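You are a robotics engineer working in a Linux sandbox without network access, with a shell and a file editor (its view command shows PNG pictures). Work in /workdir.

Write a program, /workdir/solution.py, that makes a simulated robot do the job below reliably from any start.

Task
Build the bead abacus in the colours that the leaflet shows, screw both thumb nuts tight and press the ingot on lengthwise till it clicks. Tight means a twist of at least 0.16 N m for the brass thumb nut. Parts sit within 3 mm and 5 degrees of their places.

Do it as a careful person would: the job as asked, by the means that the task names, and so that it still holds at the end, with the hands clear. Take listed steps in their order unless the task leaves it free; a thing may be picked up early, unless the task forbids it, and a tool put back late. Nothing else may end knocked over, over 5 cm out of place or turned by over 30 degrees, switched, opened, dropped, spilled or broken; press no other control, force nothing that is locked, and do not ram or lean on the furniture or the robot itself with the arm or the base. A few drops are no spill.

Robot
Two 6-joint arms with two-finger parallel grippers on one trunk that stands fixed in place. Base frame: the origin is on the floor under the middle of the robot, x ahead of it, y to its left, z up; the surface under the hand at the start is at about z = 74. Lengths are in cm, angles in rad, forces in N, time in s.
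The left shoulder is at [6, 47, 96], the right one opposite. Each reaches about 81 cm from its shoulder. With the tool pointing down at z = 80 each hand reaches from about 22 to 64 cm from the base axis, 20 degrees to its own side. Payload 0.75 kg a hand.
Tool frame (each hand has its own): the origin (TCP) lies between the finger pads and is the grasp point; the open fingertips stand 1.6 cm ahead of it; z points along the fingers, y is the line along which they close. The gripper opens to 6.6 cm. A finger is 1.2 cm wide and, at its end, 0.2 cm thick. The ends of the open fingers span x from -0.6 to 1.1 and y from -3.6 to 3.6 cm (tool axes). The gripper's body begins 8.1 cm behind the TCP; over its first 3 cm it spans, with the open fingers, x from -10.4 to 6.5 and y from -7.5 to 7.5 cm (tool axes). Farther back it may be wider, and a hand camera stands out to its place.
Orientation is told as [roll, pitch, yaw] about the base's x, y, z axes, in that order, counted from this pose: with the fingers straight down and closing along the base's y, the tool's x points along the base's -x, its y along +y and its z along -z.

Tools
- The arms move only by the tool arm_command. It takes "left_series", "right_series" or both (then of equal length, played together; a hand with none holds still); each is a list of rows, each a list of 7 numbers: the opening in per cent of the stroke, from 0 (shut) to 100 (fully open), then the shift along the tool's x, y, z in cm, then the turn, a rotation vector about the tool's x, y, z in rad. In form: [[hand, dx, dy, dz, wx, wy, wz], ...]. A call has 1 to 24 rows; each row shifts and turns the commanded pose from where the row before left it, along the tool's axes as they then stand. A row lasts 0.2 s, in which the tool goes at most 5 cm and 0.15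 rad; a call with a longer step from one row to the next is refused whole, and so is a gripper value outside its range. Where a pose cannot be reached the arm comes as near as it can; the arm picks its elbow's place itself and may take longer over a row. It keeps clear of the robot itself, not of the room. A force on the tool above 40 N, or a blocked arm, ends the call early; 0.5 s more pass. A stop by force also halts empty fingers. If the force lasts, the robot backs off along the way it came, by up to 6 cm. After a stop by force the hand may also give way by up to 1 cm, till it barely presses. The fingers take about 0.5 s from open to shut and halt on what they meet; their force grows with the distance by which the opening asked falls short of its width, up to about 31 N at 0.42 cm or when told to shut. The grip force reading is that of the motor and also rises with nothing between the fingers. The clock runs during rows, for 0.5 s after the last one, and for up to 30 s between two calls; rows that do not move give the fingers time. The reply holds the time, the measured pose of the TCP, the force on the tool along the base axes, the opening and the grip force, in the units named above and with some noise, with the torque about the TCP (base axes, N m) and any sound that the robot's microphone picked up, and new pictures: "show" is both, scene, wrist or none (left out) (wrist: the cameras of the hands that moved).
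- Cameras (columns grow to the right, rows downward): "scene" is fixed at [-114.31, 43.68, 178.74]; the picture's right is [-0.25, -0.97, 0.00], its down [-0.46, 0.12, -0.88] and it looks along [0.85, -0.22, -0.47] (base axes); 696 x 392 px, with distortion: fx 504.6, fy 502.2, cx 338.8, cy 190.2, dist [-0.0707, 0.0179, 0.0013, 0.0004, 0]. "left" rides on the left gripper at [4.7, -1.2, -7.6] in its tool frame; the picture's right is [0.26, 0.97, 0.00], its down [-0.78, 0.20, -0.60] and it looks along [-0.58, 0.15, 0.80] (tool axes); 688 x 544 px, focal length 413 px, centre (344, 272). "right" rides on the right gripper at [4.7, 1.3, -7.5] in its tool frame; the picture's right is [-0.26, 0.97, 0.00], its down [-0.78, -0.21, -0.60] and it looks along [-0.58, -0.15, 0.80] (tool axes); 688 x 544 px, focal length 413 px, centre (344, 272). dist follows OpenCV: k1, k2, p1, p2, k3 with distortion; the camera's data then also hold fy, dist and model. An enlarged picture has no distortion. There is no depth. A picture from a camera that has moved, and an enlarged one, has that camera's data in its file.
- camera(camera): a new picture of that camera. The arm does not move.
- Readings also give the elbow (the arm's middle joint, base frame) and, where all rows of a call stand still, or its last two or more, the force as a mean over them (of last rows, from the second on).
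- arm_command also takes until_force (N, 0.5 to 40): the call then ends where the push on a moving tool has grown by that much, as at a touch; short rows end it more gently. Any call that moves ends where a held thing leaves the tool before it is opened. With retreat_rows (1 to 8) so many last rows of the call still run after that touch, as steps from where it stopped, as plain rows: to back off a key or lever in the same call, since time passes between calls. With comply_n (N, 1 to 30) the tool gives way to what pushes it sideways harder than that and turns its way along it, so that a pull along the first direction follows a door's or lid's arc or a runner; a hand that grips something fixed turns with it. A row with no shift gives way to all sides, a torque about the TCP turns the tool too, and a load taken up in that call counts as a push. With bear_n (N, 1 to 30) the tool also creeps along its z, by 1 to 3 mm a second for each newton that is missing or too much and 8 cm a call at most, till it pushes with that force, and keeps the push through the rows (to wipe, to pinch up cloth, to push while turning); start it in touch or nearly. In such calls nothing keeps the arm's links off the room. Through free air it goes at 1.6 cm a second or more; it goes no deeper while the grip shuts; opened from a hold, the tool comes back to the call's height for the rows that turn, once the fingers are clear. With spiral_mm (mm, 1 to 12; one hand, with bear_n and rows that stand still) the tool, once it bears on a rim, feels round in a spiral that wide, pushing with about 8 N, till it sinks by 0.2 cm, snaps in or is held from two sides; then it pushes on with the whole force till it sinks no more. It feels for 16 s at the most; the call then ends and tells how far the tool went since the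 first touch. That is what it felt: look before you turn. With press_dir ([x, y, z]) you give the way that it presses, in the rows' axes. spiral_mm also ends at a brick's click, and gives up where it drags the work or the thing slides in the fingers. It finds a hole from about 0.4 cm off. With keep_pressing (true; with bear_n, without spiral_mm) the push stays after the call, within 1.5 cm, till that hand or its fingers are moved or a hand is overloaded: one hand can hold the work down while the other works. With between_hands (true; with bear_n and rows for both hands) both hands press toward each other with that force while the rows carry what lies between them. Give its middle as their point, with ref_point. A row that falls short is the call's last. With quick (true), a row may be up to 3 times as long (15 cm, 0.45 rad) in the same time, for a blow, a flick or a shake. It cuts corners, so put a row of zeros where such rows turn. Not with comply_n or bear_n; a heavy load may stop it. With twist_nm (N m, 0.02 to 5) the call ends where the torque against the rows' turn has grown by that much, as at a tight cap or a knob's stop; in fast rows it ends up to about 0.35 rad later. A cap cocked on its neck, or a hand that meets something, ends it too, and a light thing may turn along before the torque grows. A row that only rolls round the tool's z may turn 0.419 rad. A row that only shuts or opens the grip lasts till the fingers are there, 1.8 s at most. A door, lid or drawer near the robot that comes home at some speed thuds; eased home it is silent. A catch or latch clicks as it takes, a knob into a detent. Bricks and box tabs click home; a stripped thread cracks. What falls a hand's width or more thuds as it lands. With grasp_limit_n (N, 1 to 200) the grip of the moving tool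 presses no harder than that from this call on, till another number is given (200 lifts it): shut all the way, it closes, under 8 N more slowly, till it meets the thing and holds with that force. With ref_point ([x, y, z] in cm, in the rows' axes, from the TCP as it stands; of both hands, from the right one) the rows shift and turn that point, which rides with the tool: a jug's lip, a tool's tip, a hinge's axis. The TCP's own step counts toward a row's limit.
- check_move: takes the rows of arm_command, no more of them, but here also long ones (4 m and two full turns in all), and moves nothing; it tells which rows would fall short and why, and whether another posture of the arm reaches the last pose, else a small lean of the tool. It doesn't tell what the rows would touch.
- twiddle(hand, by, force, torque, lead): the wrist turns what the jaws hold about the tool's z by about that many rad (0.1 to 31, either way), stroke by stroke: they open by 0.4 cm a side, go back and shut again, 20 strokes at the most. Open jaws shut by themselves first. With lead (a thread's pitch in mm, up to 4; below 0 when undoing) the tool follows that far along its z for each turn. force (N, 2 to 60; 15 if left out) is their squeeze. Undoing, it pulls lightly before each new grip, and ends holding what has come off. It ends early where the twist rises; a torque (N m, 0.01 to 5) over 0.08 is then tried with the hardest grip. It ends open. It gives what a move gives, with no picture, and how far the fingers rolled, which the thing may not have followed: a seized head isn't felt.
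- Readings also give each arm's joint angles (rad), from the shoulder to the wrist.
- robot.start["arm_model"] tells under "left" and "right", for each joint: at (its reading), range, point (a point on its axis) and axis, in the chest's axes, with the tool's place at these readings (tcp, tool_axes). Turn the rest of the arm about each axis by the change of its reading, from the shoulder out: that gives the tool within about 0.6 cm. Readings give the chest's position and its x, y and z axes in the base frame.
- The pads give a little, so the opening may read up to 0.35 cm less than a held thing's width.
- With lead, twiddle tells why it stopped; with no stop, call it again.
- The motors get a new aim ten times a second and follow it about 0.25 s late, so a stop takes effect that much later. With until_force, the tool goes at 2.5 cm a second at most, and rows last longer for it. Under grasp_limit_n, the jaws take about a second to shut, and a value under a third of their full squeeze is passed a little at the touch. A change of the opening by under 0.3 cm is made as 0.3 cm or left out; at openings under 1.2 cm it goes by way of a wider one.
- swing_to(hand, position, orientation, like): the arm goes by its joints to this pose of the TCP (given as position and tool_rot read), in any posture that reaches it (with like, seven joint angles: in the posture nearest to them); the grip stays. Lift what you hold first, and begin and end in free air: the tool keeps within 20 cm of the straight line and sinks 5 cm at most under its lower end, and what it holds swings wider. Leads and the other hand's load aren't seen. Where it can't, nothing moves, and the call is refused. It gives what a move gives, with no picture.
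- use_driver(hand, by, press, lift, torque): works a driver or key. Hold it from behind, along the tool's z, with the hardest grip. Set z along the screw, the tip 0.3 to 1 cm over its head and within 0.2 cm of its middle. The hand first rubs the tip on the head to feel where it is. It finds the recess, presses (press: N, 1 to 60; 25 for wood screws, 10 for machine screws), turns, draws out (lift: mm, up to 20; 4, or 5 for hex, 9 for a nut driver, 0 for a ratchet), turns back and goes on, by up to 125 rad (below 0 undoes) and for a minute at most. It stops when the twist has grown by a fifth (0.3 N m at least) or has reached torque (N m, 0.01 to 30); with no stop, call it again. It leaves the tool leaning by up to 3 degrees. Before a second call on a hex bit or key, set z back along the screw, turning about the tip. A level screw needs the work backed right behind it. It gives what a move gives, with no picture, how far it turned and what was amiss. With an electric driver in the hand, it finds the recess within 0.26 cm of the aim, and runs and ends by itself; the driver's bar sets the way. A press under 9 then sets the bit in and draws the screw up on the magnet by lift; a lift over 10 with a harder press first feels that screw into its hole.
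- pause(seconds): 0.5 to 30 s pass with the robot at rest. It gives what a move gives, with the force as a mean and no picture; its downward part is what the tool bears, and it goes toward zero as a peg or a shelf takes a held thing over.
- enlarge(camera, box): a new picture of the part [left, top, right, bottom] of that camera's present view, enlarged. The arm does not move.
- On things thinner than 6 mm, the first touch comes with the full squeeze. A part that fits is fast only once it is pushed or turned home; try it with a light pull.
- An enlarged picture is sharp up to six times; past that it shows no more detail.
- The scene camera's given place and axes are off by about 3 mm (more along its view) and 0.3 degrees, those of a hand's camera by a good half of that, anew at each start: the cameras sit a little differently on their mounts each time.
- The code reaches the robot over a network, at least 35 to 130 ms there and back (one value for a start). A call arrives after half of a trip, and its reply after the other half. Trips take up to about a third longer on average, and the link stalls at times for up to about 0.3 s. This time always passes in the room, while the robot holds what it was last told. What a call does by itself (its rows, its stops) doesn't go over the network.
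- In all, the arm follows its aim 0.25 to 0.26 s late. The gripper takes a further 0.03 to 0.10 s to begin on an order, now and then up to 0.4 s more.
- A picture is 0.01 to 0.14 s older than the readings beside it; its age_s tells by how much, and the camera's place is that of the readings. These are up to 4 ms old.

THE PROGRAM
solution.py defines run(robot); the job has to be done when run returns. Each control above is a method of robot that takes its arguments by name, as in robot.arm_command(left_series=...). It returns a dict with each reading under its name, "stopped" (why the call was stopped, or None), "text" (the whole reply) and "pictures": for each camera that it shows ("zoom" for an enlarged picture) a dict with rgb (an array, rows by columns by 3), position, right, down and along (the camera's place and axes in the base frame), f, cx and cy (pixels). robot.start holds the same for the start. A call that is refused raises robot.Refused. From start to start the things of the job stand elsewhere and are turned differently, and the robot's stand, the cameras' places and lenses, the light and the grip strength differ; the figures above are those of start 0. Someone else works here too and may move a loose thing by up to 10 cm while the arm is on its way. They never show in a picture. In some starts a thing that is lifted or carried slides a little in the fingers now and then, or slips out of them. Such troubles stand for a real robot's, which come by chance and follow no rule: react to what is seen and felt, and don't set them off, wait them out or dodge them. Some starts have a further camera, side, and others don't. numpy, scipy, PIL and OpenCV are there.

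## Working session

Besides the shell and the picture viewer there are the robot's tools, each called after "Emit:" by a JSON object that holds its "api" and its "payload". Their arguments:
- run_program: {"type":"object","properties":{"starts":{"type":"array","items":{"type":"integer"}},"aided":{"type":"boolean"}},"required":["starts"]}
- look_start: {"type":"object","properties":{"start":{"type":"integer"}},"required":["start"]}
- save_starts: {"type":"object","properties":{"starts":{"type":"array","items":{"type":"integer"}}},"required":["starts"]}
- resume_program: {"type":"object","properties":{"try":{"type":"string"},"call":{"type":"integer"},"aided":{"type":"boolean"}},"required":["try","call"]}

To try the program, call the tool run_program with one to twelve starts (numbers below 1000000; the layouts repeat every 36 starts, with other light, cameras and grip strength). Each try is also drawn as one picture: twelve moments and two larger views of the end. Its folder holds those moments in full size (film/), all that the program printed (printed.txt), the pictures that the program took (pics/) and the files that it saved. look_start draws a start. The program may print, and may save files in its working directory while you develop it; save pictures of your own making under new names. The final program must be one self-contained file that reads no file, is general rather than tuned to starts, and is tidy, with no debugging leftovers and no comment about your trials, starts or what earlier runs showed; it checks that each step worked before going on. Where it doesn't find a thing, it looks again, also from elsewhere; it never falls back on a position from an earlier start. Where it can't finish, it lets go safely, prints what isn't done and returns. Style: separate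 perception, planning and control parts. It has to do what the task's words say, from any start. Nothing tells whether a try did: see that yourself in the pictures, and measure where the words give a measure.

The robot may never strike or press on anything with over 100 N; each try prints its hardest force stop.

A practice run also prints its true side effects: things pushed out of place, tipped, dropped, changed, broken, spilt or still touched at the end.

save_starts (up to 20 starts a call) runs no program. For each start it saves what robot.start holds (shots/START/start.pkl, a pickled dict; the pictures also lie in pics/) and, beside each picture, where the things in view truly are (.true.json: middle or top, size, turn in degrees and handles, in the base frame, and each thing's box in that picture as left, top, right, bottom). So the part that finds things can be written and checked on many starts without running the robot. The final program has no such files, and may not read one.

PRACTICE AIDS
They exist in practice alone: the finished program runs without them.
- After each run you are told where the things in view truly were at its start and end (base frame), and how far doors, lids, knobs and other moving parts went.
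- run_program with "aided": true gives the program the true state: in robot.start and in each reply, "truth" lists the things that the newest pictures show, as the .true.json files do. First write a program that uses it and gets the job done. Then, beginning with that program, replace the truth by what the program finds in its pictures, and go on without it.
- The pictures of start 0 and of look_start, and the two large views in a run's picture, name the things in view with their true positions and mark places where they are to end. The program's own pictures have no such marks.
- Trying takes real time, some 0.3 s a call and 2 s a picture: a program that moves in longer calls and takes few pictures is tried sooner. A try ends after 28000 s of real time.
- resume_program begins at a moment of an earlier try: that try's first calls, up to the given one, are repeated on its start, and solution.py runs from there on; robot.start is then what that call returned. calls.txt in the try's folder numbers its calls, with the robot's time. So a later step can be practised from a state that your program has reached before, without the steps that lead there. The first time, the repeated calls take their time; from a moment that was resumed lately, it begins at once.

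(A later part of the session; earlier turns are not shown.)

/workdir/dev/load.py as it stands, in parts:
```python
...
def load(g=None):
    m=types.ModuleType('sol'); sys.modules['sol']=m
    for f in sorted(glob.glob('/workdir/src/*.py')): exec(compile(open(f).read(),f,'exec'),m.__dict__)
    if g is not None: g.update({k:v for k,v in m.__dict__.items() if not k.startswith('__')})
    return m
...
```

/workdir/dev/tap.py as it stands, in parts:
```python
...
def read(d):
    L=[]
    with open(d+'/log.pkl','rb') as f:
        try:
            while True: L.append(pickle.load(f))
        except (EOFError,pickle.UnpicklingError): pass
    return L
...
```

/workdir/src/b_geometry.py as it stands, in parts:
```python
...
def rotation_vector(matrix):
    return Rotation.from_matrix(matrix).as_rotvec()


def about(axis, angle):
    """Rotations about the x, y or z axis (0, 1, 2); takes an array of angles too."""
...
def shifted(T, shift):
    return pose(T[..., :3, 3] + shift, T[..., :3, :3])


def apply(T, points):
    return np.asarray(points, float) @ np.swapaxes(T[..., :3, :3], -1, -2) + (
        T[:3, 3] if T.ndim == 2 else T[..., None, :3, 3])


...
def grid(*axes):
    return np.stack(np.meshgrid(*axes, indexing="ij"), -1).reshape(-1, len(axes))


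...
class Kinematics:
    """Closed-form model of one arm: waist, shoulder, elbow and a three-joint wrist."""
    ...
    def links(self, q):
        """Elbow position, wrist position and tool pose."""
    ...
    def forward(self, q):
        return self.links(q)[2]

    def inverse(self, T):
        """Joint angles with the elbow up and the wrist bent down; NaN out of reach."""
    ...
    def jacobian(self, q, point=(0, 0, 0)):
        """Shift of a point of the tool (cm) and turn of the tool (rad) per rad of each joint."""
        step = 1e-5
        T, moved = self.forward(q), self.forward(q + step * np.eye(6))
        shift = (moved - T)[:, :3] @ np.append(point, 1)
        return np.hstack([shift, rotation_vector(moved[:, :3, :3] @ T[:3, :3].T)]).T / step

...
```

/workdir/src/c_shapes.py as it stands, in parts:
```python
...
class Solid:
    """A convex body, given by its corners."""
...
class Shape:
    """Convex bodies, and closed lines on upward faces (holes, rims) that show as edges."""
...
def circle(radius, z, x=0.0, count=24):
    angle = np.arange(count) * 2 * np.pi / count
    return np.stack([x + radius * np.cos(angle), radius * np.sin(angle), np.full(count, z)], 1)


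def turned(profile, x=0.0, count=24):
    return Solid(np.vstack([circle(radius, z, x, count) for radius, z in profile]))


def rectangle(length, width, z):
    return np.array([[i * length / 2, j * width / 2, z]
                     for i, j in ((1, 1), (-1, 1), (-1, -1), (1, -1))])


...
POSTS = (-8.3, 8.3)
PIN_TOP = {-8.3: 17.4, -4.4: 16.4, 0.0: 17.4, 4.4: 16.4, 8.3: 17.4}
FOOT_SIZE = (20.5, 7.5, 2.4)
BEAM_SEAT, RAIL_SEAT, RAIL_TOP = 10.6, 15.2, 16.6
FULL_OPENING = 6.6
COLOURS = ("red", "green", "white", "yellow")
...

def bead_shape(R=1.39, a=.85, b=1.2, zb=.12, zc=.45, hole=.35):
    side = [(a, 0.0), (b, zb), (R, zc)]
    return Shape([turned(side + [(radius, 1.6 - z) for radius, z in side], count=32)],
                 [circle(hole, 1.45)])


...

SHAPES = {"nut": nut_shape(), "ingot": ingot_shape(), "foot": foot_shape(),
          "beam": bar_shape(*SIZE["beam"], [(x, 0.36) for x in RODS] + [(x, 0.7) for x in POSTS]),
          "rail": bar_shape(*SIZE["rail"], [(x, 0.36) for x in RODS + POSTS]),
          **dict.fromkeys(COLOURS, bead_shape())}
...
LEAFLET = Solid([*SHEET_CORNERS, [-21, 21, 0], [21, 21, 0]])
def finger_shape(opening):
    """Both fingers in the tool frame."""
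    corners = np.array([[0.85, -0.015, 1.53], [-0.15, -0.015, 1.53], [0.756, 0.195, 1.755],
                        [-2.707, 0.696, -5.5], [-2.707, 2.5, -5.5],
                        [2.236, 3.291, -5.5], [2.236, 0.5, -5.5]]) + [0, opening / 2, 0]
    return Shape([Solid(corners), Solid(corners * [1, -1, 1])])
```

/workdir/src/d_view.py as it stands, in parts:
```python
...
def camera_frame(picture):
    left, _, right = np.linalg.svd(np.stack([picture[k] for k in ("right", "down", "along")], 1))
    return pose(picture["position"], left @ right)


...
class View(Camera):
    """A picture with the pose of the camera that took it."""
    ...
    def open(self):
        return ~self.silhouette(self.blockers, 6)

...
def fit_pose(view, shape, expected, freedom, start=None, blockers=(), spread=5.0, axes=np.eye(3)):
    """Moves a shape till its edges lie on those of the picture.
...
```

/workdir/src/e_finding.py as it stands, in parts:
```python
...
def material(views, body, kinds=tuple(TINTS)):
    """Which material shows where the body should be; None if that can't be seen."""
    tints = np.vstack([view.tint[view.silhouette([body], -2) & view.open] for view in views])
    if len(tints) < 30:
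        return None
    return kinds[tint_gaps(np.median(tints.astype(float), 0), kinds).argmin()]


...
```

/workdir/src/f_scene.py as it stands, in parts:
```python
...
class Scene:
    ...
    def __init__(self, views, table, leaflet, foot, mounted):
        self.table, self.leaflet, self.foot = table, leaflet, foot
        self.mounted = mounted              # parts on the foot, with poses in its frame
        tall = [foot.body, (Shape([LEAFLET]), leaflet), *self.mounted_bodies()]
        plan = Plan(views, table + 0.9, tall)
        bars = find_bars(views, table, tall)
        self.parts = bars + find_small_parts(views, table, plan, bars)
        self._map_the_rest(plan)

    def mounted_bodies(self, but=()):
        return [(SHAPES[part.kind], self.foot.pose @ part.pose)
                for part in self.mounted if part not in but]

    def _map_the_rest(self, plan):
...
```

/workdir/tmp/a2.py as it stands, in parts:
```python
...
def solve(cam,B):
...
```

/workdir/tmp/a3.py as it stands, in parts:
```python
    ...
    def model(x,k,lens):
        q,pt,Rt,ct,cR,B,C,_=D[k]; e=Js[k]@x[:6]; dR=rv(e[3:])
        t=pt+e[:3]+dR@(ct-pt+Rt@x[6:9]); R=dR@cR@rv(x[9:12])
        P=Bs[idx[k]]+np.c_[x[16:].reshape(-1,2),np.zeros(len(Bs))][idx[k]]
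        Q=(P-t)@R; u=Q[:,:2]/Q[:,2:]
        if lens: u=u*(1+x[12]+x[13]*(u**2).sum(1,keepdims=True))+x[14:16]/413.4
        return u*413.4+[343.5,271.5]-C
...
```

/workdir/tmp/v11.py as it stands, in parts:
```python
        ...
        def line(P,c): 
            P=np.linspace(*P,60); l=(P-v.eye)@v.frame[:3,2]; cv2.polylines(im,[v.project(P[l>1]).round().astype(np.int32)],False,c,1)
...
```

View /workdir/tmp/m.png

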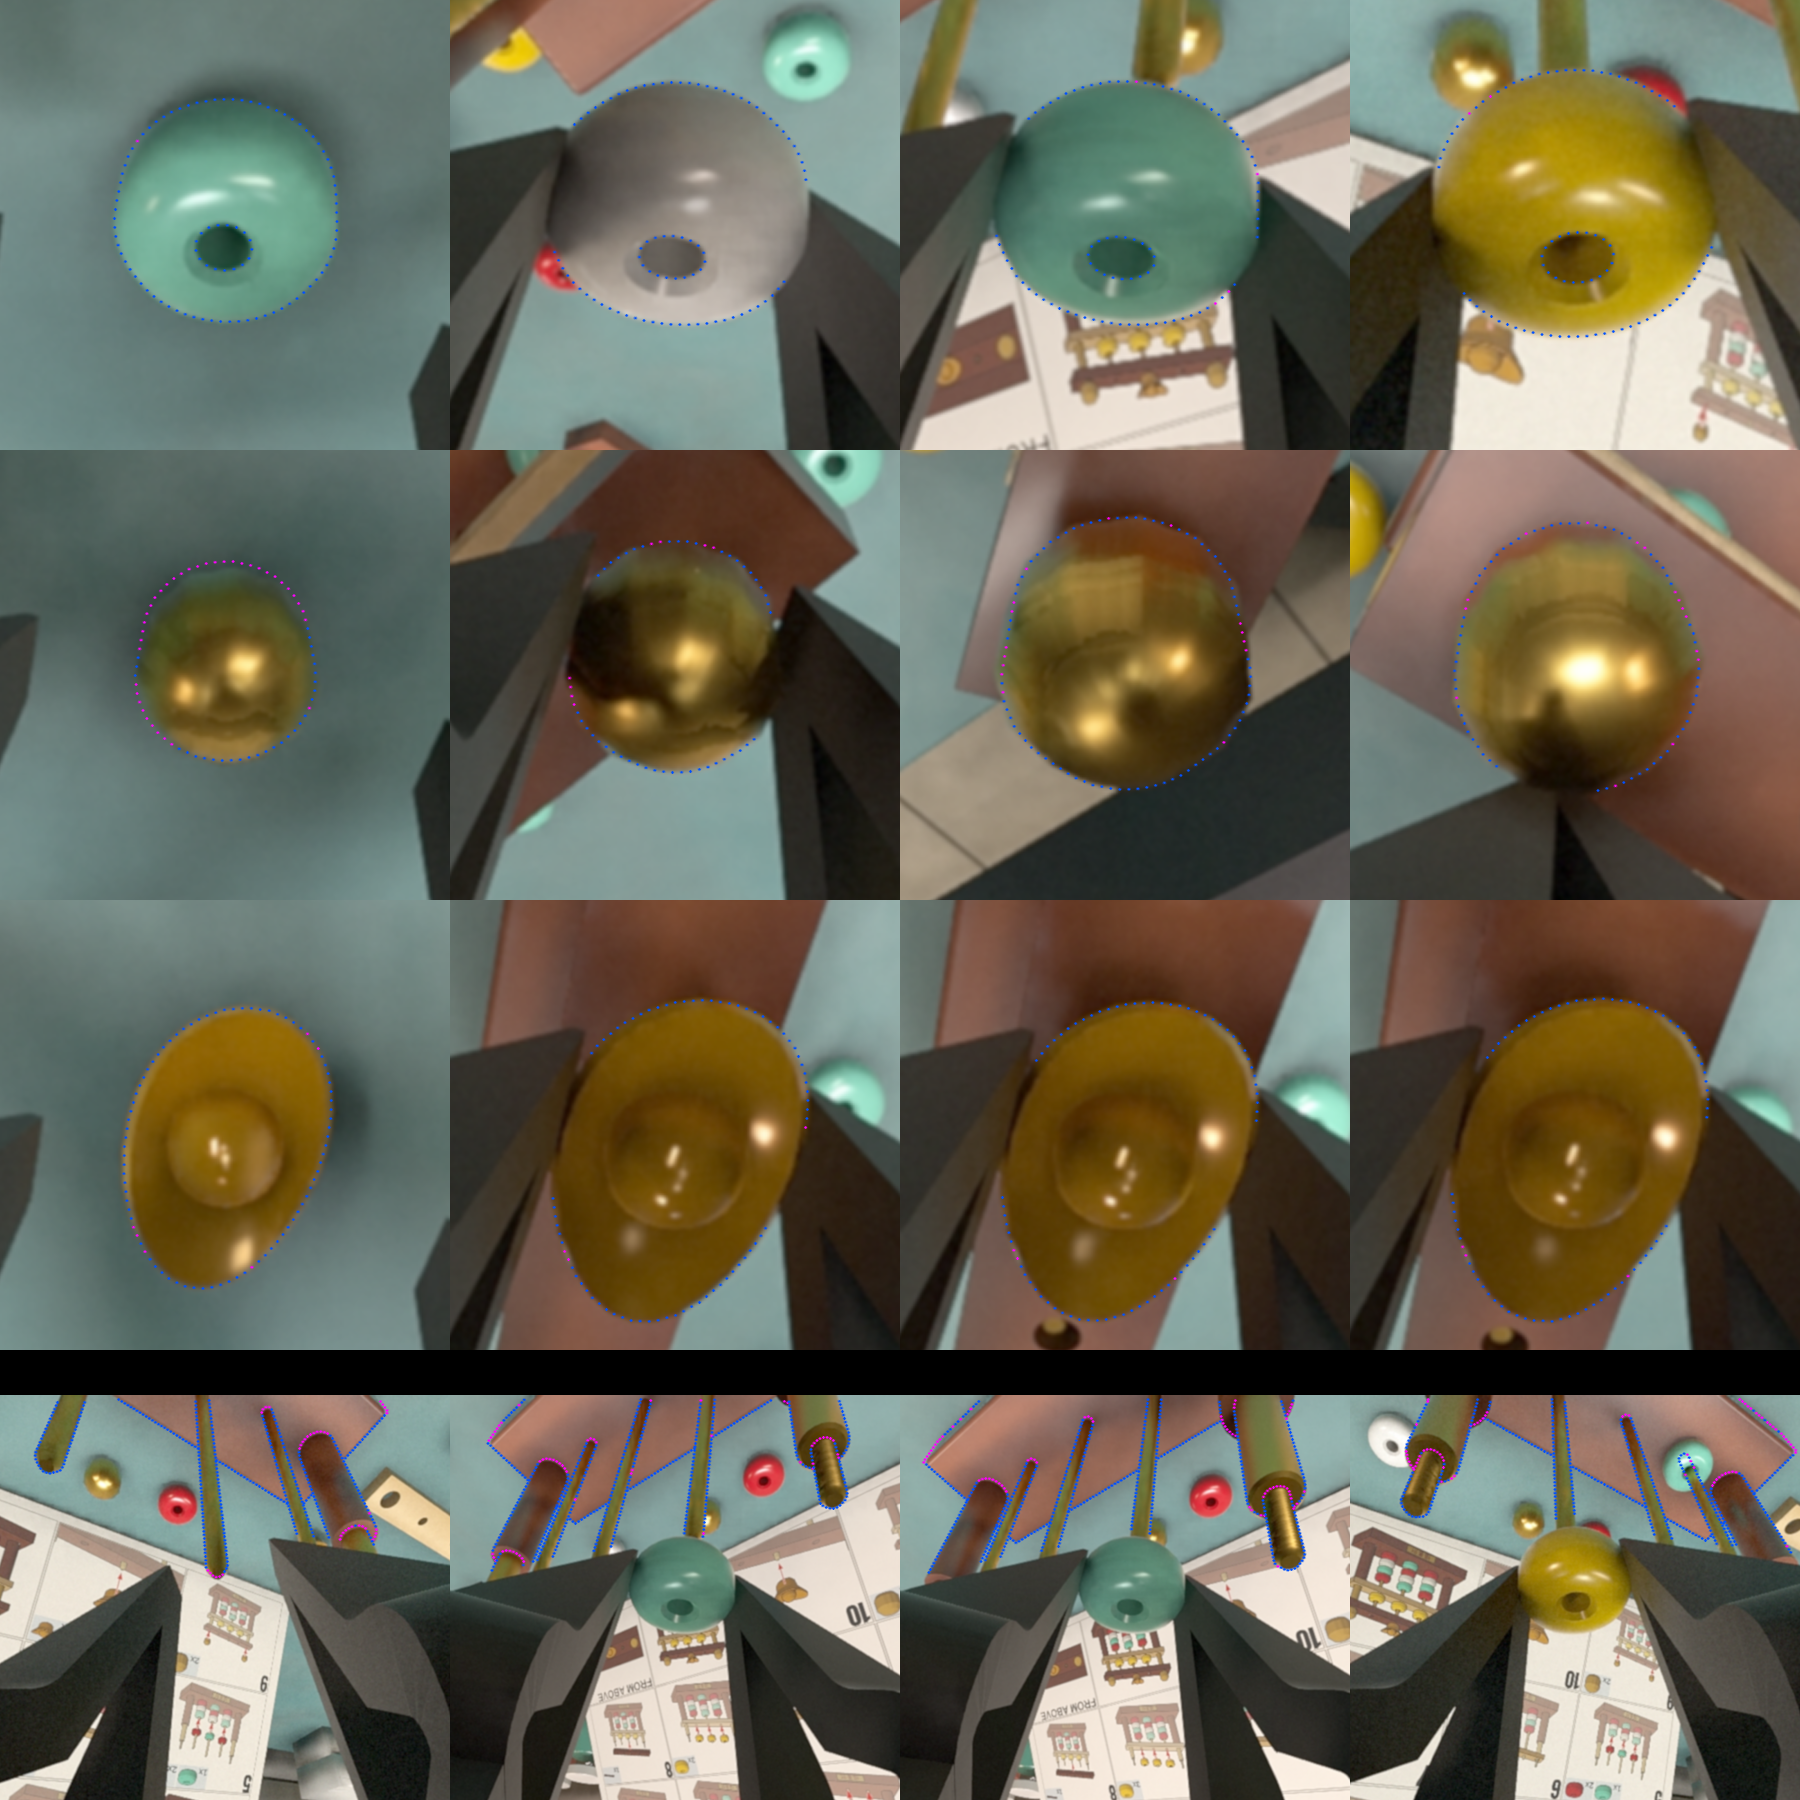

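```bash
cd /workdir && python3 - <<'E'
s=open('src/c_shapes.py').read()
a=s.index('def bead_shape('); b=s.index('SHAPES = {')
s=s[:a]+'''def bead_shape():
    side = [(0.85, 0.0), (1.24, 0.18), (1.39, 0.45)]
    return Shape([turned(side + [(radius, 1.6 - z) for radius, z in side], count=32)],
                 [circle(0.35, 1.45)])


def nut_shape():
    return Shape([turned([(1.15, 0.0), (1.15, 1.25), (0.87, 1.7), (0.5, 2.07), (0.05, 2.2)])])


def ingot_shape():
    rim = circle(1.0, 0.0, count=32)
    rim = rim * [1.96, 1.31, 0] + (1.61 + 0.57 * rim[:, :1] ** 2) * UP
    return Shape([Solid(np.vstack([rim, circle(1.05, 1.1)])), turned([(0.93, 0.0), (1.05, 1.1)])])


def foot_shape():
    solids = [Solid(np.vstack([rectangle(*FOOT_SIZE[:2], 0), rectangle(*FOOT_SIZE)]))]
    for x, top in PIN_TOP.items():
        root = RAIL_SEAT if x in POSTS else FOOT_SIZE[2]
        solids.append(turned([(0.29, root), (0.29, top - 0.25), (0.16, top)], x, 16))
    for x in POSTS:
        solids += [turned([(1.05, FOOT_SIZE[2]), (1.05, BEAM_SEAT)], x),
                   turned([(0.645, BEAM_SEAT), (0.645, RAIL_SEAT - 0.15), (0.52, RAIL_SEAT)], x)]
    return Shape(solids)


'''+s[b:]
open('src/c_shapes.py','w').write(s)

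s=open('src/f_scene.py').read()
s=s.replace('''    def mounted_bodies(self, but=()):
        return [(SHAPES[part.kind], self.foot.pose @ part.pose)
                for part in self.mounted if part not in but]
''','''    def shape_of(self, part, but=()):
        """A part's shape; the foot's takes in what is mounted on it."""
        if part is not self.foot:
            return SHAPES[part.kind]
        return Shape(SHAPES["foot"].solids + [Solid(apply(slot.pose, solid.corners))
                                              for slot in self.mounted if slot not in but
                                              for solid in SHAPES[slot.kind].solids])
''').replace("tall = [foot.body, (Shape([LEAFLET]), leaflet), *self.mounted_bodies()]","tall = [(self.shape_of(foot), foot.pose), (Shape([LEAFLET]), leaflet)]")
open('src/f_scene.py','w').write(s)
E
cat > src/f_seen_close.py <<'E'
# ---------------------------------------------------------------- perception: close up


def search_pose(view, shape, expected, freedom, shifts, **options):
    """Fits a shape from one start after another, till one fit is convincing."""
    best = Fit(expected)
    for shift in sorted(shifts, key=norm):
        fit = fit_pose(view, shape, shifted(expected, shift), freedom, spread=8, **options)
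        best = max(best, fit, key=lambda fit: fit.support * (fit.count >= 25))
        if best.support > 0.75:
            break
    return best


def locate_part(view, scene, part):
    """A loose part's exact pose; None if it no longer lies where it did."""
    around = [(scene.shape_of(other), other.pose) for other in [scene.foot, *scene.parts]
              if other is not part and other.gap(part.xy) < 12]
    turn = {"ingot": 0.2, "beam": 0.05, "rail": 0.05}.get(part.kind, 0.0)
    fit = search_pose(view, SHAPES[part.kind], part.pose, np.array([0.5, 0.5, 0.06, 0, 0, turn]),
                      grid([-0.6, 0, 0.6], [-0.6, 0, 0.6], [0]), blockers=around)
    if fit.support < 0.5 or material([view], (SHAPES[part.kind], fit.pose)) != part.kind:
        return None
    return fit.pose


def locate_foot(view, scene, held=(), reach=1):
    """The foot's pose, as this view has it; None if it isn't within some mm times `reach`."""
    steps = 0.7 * np.arange(-reach, reach + 1)
    fit = search_pose(view, scene.shape_of(scene.foot), scene.foot.pose,
                      np.array([0.4, 0.4, 0.15, 0.005, 0.005, 0.03]), grid(steps, steps, [0]),
                      blockers=held)
    return fit.pose if fit.support > 0.55 and fit.count > 80 else None


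def locate_held(view, tool, part):
    """The pose in the tool frame of a part between the fingers; None if it isn't there."""
    skew = 0.15 if part.kind == "ingot" else 0.02
    shifts = grid([-0.6, 0, 0.6], [0], [-0.5, 0, 0.5]) @ tool[:3, :3].T
    fit = search_pose(view, SHAPES[part.kind], tool @ part.pose,
                      np.array([0.3, 0.1, 0.2, 0.015, 0.05, skew]), shifts, axes=tool[:3, :3])
    return inv(tool) @ fit.pose if fit.support > 0.5 else None


def locate_mounted(view, scene, foot, slot, play=0.1):
    """The pose of the part in a slot, if one of the right kind is on that pin near its seat."""
    turn = 0.3 * (slot.kind == "ingot")
    fit = fit_pose(view, SHAPES[slot.kind], foot @ slot.pose, np.array([0.15, 0.15, play, 0, 0, turn]),
                   blockers=[(scene.shape_of(scene.foot, but=[slot]), foot)])
    if slot.kind in COLOURS and material([view], (SHAPES[slot.kind], fit.pose)) != slot.kind:
        return None
    return fit.pose if fit.support > 0.5 else None
E
cat > src/h_arm.py <<'E'
# ---------------------------------------------------------------- control: one arm


class Setback(Exception):
    """A step did not go as it should; it may be tried again after a fresh look."""


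class Arm:
    """Drives one arm by its joints, allowing for their offsets, sag and friction."""
    PLAY = np.array([0.0055, 0.0113, 0.0072, 0.003, 0.001, 0.0055])     # half the friction band
    LEARNING = np.array([0.4, 0.6, 0.4, 0.3, 0.3, 0.3])
    STIFFNESS = np.array([130.0, 260.0, 230.0, 60.0, 80.0, 15.0])       # N m per rad
    SAG = 1e-4 * np.array([[0, 6.7, 0, 0, 0, 0], [0, 2.7, 3.2, 0, 0, 0], [0, 1.3, 1.7, 0, 3.0, 0]])
    ROW_SHIFT, ROW_TURN = 4.4, 0.135

    def __init__(self, robot, side):
        self.robot, self.side = robot, side
        self.sign = 1 if side == "left" else -1
        self.model = Kinematics(robot.start, side)
        self.reply = robot.start
        self.offsets = np.zeros(6)          # true joint angles minus their readings
        self.bias = np.zeros(6)             # how far they trail beyond sag and friction
        self.command = self._command_for(self.q)
        self.opening = FULL_OPENING
        self.first_picture = robot.start["pictures"][side]
        self.told_mount = inv(self.told_pose) @ camera_frame(self.first_picture)
        self.mount = self.told_mount        # the camera in the tool frame
        self.sounds = ""

    # readings

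    @property
    def told_pose(self):
        R = Rotation.from_euler("xyz", self.reply[self.side + "_tool_rot"]).as_matrix()
        return pose(self.reply[self.side + "_position"], R @ DOWN)

    @property
    def reading(self):
        listed = np.array(self.reply[self.side + "_joint angles"])[Kinematics.JOINTS]
        return self._joints_at(self.told_pose, listed)

    def _joints_at(self, T, about_these):
        exact = self.model.inverse(T)
        return exact if np.all(np.abs(exact - about_these) < 0.05) else about_these

    @property
    def q(self):
        return self.reading + self.offsets

    @property
    def pose(self):
        return self.model.forward(self.q)

    @property
    def width(self):
        return self.reply[self.side + "_gripper_width"]

    @property
    def push(self):
        """How hard the tool is pushed upward."""
        return self.reply.get(self.side + "_mean force", self.reply[self.side + "_wrist_force"])[2]

    @property
    def twist(self):
        """The torque with which the wrist turns the tool about its z axis."""
        return -self.told_pose[:3, 2] @ self.reply[self.side + "_moment"]

    def snapshot(self):
        """A picture from this hand with the joint readings that belong to it."""
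        picture = self.robot.camera(camera=self.side)["pictures"][self.side]
        return picture, self._joints_at(camera_frame(picture) @ inv(self.told_mount), self.reading)

    def view_of(self, picture, readings):
        tool = self.model.forward(readings + self.offsets)
        return View(picture, tool @ self.mount, [(finger_shape(self.width), tool)])

    def view(self):
        return self.view_of(*self.snapshot())

    # commands

    def _call(self, name, **arguments):
        try:
            self.reply = getattr(self.robot, name)(**arguments)
        except self.robot.Refused as refusal:
            raise Setback(f"a move of the {self.side} arm was refused: {refusal}") from None
        self.sounds += "".join(line for line in self.reply["text"].splitlines()
                               if line.startswith("heard"))
        stop = self.reply["stopped"]
        if stop:
            self.command = self.reading
            if "twist_nm" not in arguments or "left the tool" in stop:
                raise Setback(f"the {self.side} arm was {stop}")
        return stop

    def _send(self, steps, **options):
        """Plays rows of [shift, turn]; returns whether a rise in torque stopped them."""
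        percent = float(np.clip(100 * self.opening / FULL_OPENING, 0, 100))
        rows = [[percent, *map(float, step)] for step in steps]
        return any(self._call("arm_command", **{self.side + "_series": rows[first:first + 24]}, **options)
                   for first in range(0, len(rows), 24))

    def _steps(self, start, end, speed):
        """Rows that take the commanded joints evenly from start to end, easing in and out."""
        def between(shares):
            T = self.model.forward(start + np.outer(shares, end - start))
            step = inv(T[:-1]) @ T[1:]
            return np.hstack([step[:, :3, 3], rotation_vector(step[:, :3, :3])])

        probe = between(np.linspace(0, 1, 17))
        rows = 16 / speed * max(norm(probe[:, :3], axis=1).max() / self.ROW_SHIFT,
                                norm(probe[:, 3:], axis=1).max() / self.ROW_TURN)
        sizes = [1.0] if rows < 0.4 else [0.5, *[1.0] * int(np.ceil(max(rows - 1.3, 0))), 0.55, 0.25]
        return list(between(np.append(0, np.cumsum(sizes)) / np.sum(sizes)))

    def _drive(self, commands, speed, rest=1):
        steps = []
        for command in commands:
            steps += self._steps(self.command, command, speed)
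            self.command = command
        self._send(steps + [np.zeros(6)] * rest)

    def _command_for(self, q, way=0):
        """The command that brings the joints to q when they come from the given directions."""
        elbow, wrist, tool = self.model.links(q)
        outward = about(2, q[0] * self.model.signs[0])[:, 0]
        levers = np.diff([self.model.shoulder, elbow, wrist, tool[:3, 3]], axis=0) @ outward
        return q - self.offsets - levers @ self.SAG + self.bias + self.PLAY * way

    def follow(self, path, speed=1.0, free=True):
        """Goes through joint angles in turn. In free air it learns how far the arm trails."""
        previous, command, commands = self.q, self.command, []
        for q in path:
            way = np.sign(q - previous) * (np.abs(q - previous) > 0.0015)
            command = np.where(way != 0, self._command_for(q, way), command)
            commands.append(command)
            before, previous = previous, q
        self._drive(commands, speed)
        if free:
            moved = (self.q - before) * way > 0.001
            self.bias = self.bias + np.where(moved, self.LEARNING * np.clip(q - self.q, -0.015, 0.015),
                                             0.002 * way)

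    def joints_for(self, tool):
        q = self.model.inverse(tool)
        if not np.all((q - self.offsets > self.model.low) & (q - self.offsets < self.model.high)):
            raise Setback(f"a pose is out of the {self.side} arm's reach")
        return q

    def move(self, tool, speed=0.5, free=True):
        """A short, nearly straight move."""
        self.follow([self.joints_for(tool)], speed, free)

    def swing(self, tool):
        """A move by the robot's own planner, which also puts the command beyond doubt."""
        command = self._command_for(self.joints_for(tool))
        T = self.model.forward(command)
        self._call("swing_to", hand=self.side, position=T[:3, 3].tolist(),
                   orientation=Rotation.from_matrix(T[:3, :3] @ DOWN).as_euler("xyz").tolist(),
                   like=np.insert(command, 2, 0.0).tolist())
        self.command = command

    def aim(self, goal, point, tolerance, sinking=False):
        """Sets a point of the tool over its place in the goal pose, and the tool's yaw as well.

        Only the wrist moves, whose joints stick least. With `sinking` it allows for the
        sideways drift of `sink`. Returns how far off the point stays.
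        """
        for tries_left in range(8, -1, -1):
            J = self.model.jacobian(self.q, point)
            miss = apply(goal, point) - apply(self.pose, point)
            miss = miss[:2] - sinking * J[:2, 1] / J[2, 1] * miss[2]
            turn = rotation_vector(goal[:3, :3] @ self.pose[:3, :3].T)[2]
            off = np.hypot(norm(miss), tolerance[0] / tolerance[1] * turn)
            if off < tolerance[0] or not tries_left:
                return off
            step = np.clip(np.linalg.solve(J[[0, 1, 5], 3:], [*miss, turn]), -0.1, 0.1)
            self.follow([self.q + np.append([0, 0, 0], step)])

    def sink(self, depth, point=(0, 0, 0)):
        """Lowers a point of the tool by the shoulder alone, so that no other joint can stray."""
        step = -depth / self.model.jacobian(self.q, point)[2, 1]
        self.follow([self.q + step * np.eye(6)[1]], speed=0.15, free=False)

    def press(self, force, over):
        """Presses down by `force` more, and steers the TCP back over the given place."""
        J = self.model.jacobian(self.q)
        steer = np.linalg.solve(J, [*(over - self.pose[:2, 3]), 0, 0, 0, 0])
        self._drive([self.command - force * J[2] / 100 / self.STIFFNESS + 0.7 * steer], 0.15, rest=2)

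    def roll(self, angle, per_row, **options):
        """Turns the tool about its z axis; returns whether a rise in torque stopped it."""
        rows = int(np.ceil(abs(angle) / per_row))
        self.command = self.command + np.eye(6)[5] * self.model.signs * angle
        return self._send([[0, 0, 0, 0, 0, angle / rows]] * rows + [np.zeros(6)], **options)

    @property
    def rolled(self):
        """How far the wrist is turned about the tool's z axis from the middle of its range."""
        return self.reading[5] * self.model.signs[5]

    def grip(self, opening):
        self.opening = opening
        self._send([np.zeros(6)] * 2)
E
python3 - <<'E'
import pickle,sys
sys.path.insert(0,'/workdir/dev')
for d in ('013','012'):
    L=pickle.load(open(f'/workdir/runs/{d}_start23/log.pkl','rb'))
    for e in L:
        if e[2].get('stopped'): print(repr(e[2]['stopped']))
print(L[3][2]['text'])
E
```

```text
'stopped in row 11 (left hand): the held thing left the tool; the commanded pose is now the measured one'
'stopped in row 7 (left hand): the held thing left the tool; the commanded pose is now the measured one'
time_s: 205.8
left_position: [29.29, 9.96, 93.17]
left_tool_rot: [0.075, -0.021, 2.629]
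left_wrist_force: [-0.4, 0.8, 1.9]
left_mean force: [-0.62, 0.29, 1.6]
left_moment: [-0.05, -0.02, 0.05]
left_gripper_width: 3.89
left_grasp_force: 0.2
left_joint angles: [0.974, 0.316, 0.0, 1.58, 0.08, 1.232, -2.705]
left_elbow: [14.39, 34.6, 122.69]
right_position: [39.37, -39.84, 103.27]
right_tool_rot: [0.038, -0.01, 0.206]
right_wrist_force: [2.0, 0.5, -0.3]
right_mean force: [1.87, 0.39, 0.28]
right_moment: [0.07, 0.02, 0.02]
right_gripper_width: 3.96
right_grasp_force: 0.0
right_joint angles: [0.188, -0.061, 0.0, 1.737, 0.04, 1.457, -0.023]
right_elbow: [9.98, -46.19, 126.31]
left joints allow a turn about the tool's z of: [0.349, -5.76]
chest position: [-0.01, -0.01, 96.0]
chest axes: [[1.0, 0.0, 0.0], [0.0, 1.0, 0.0], [0.0, 0.0, 1.0]]
```

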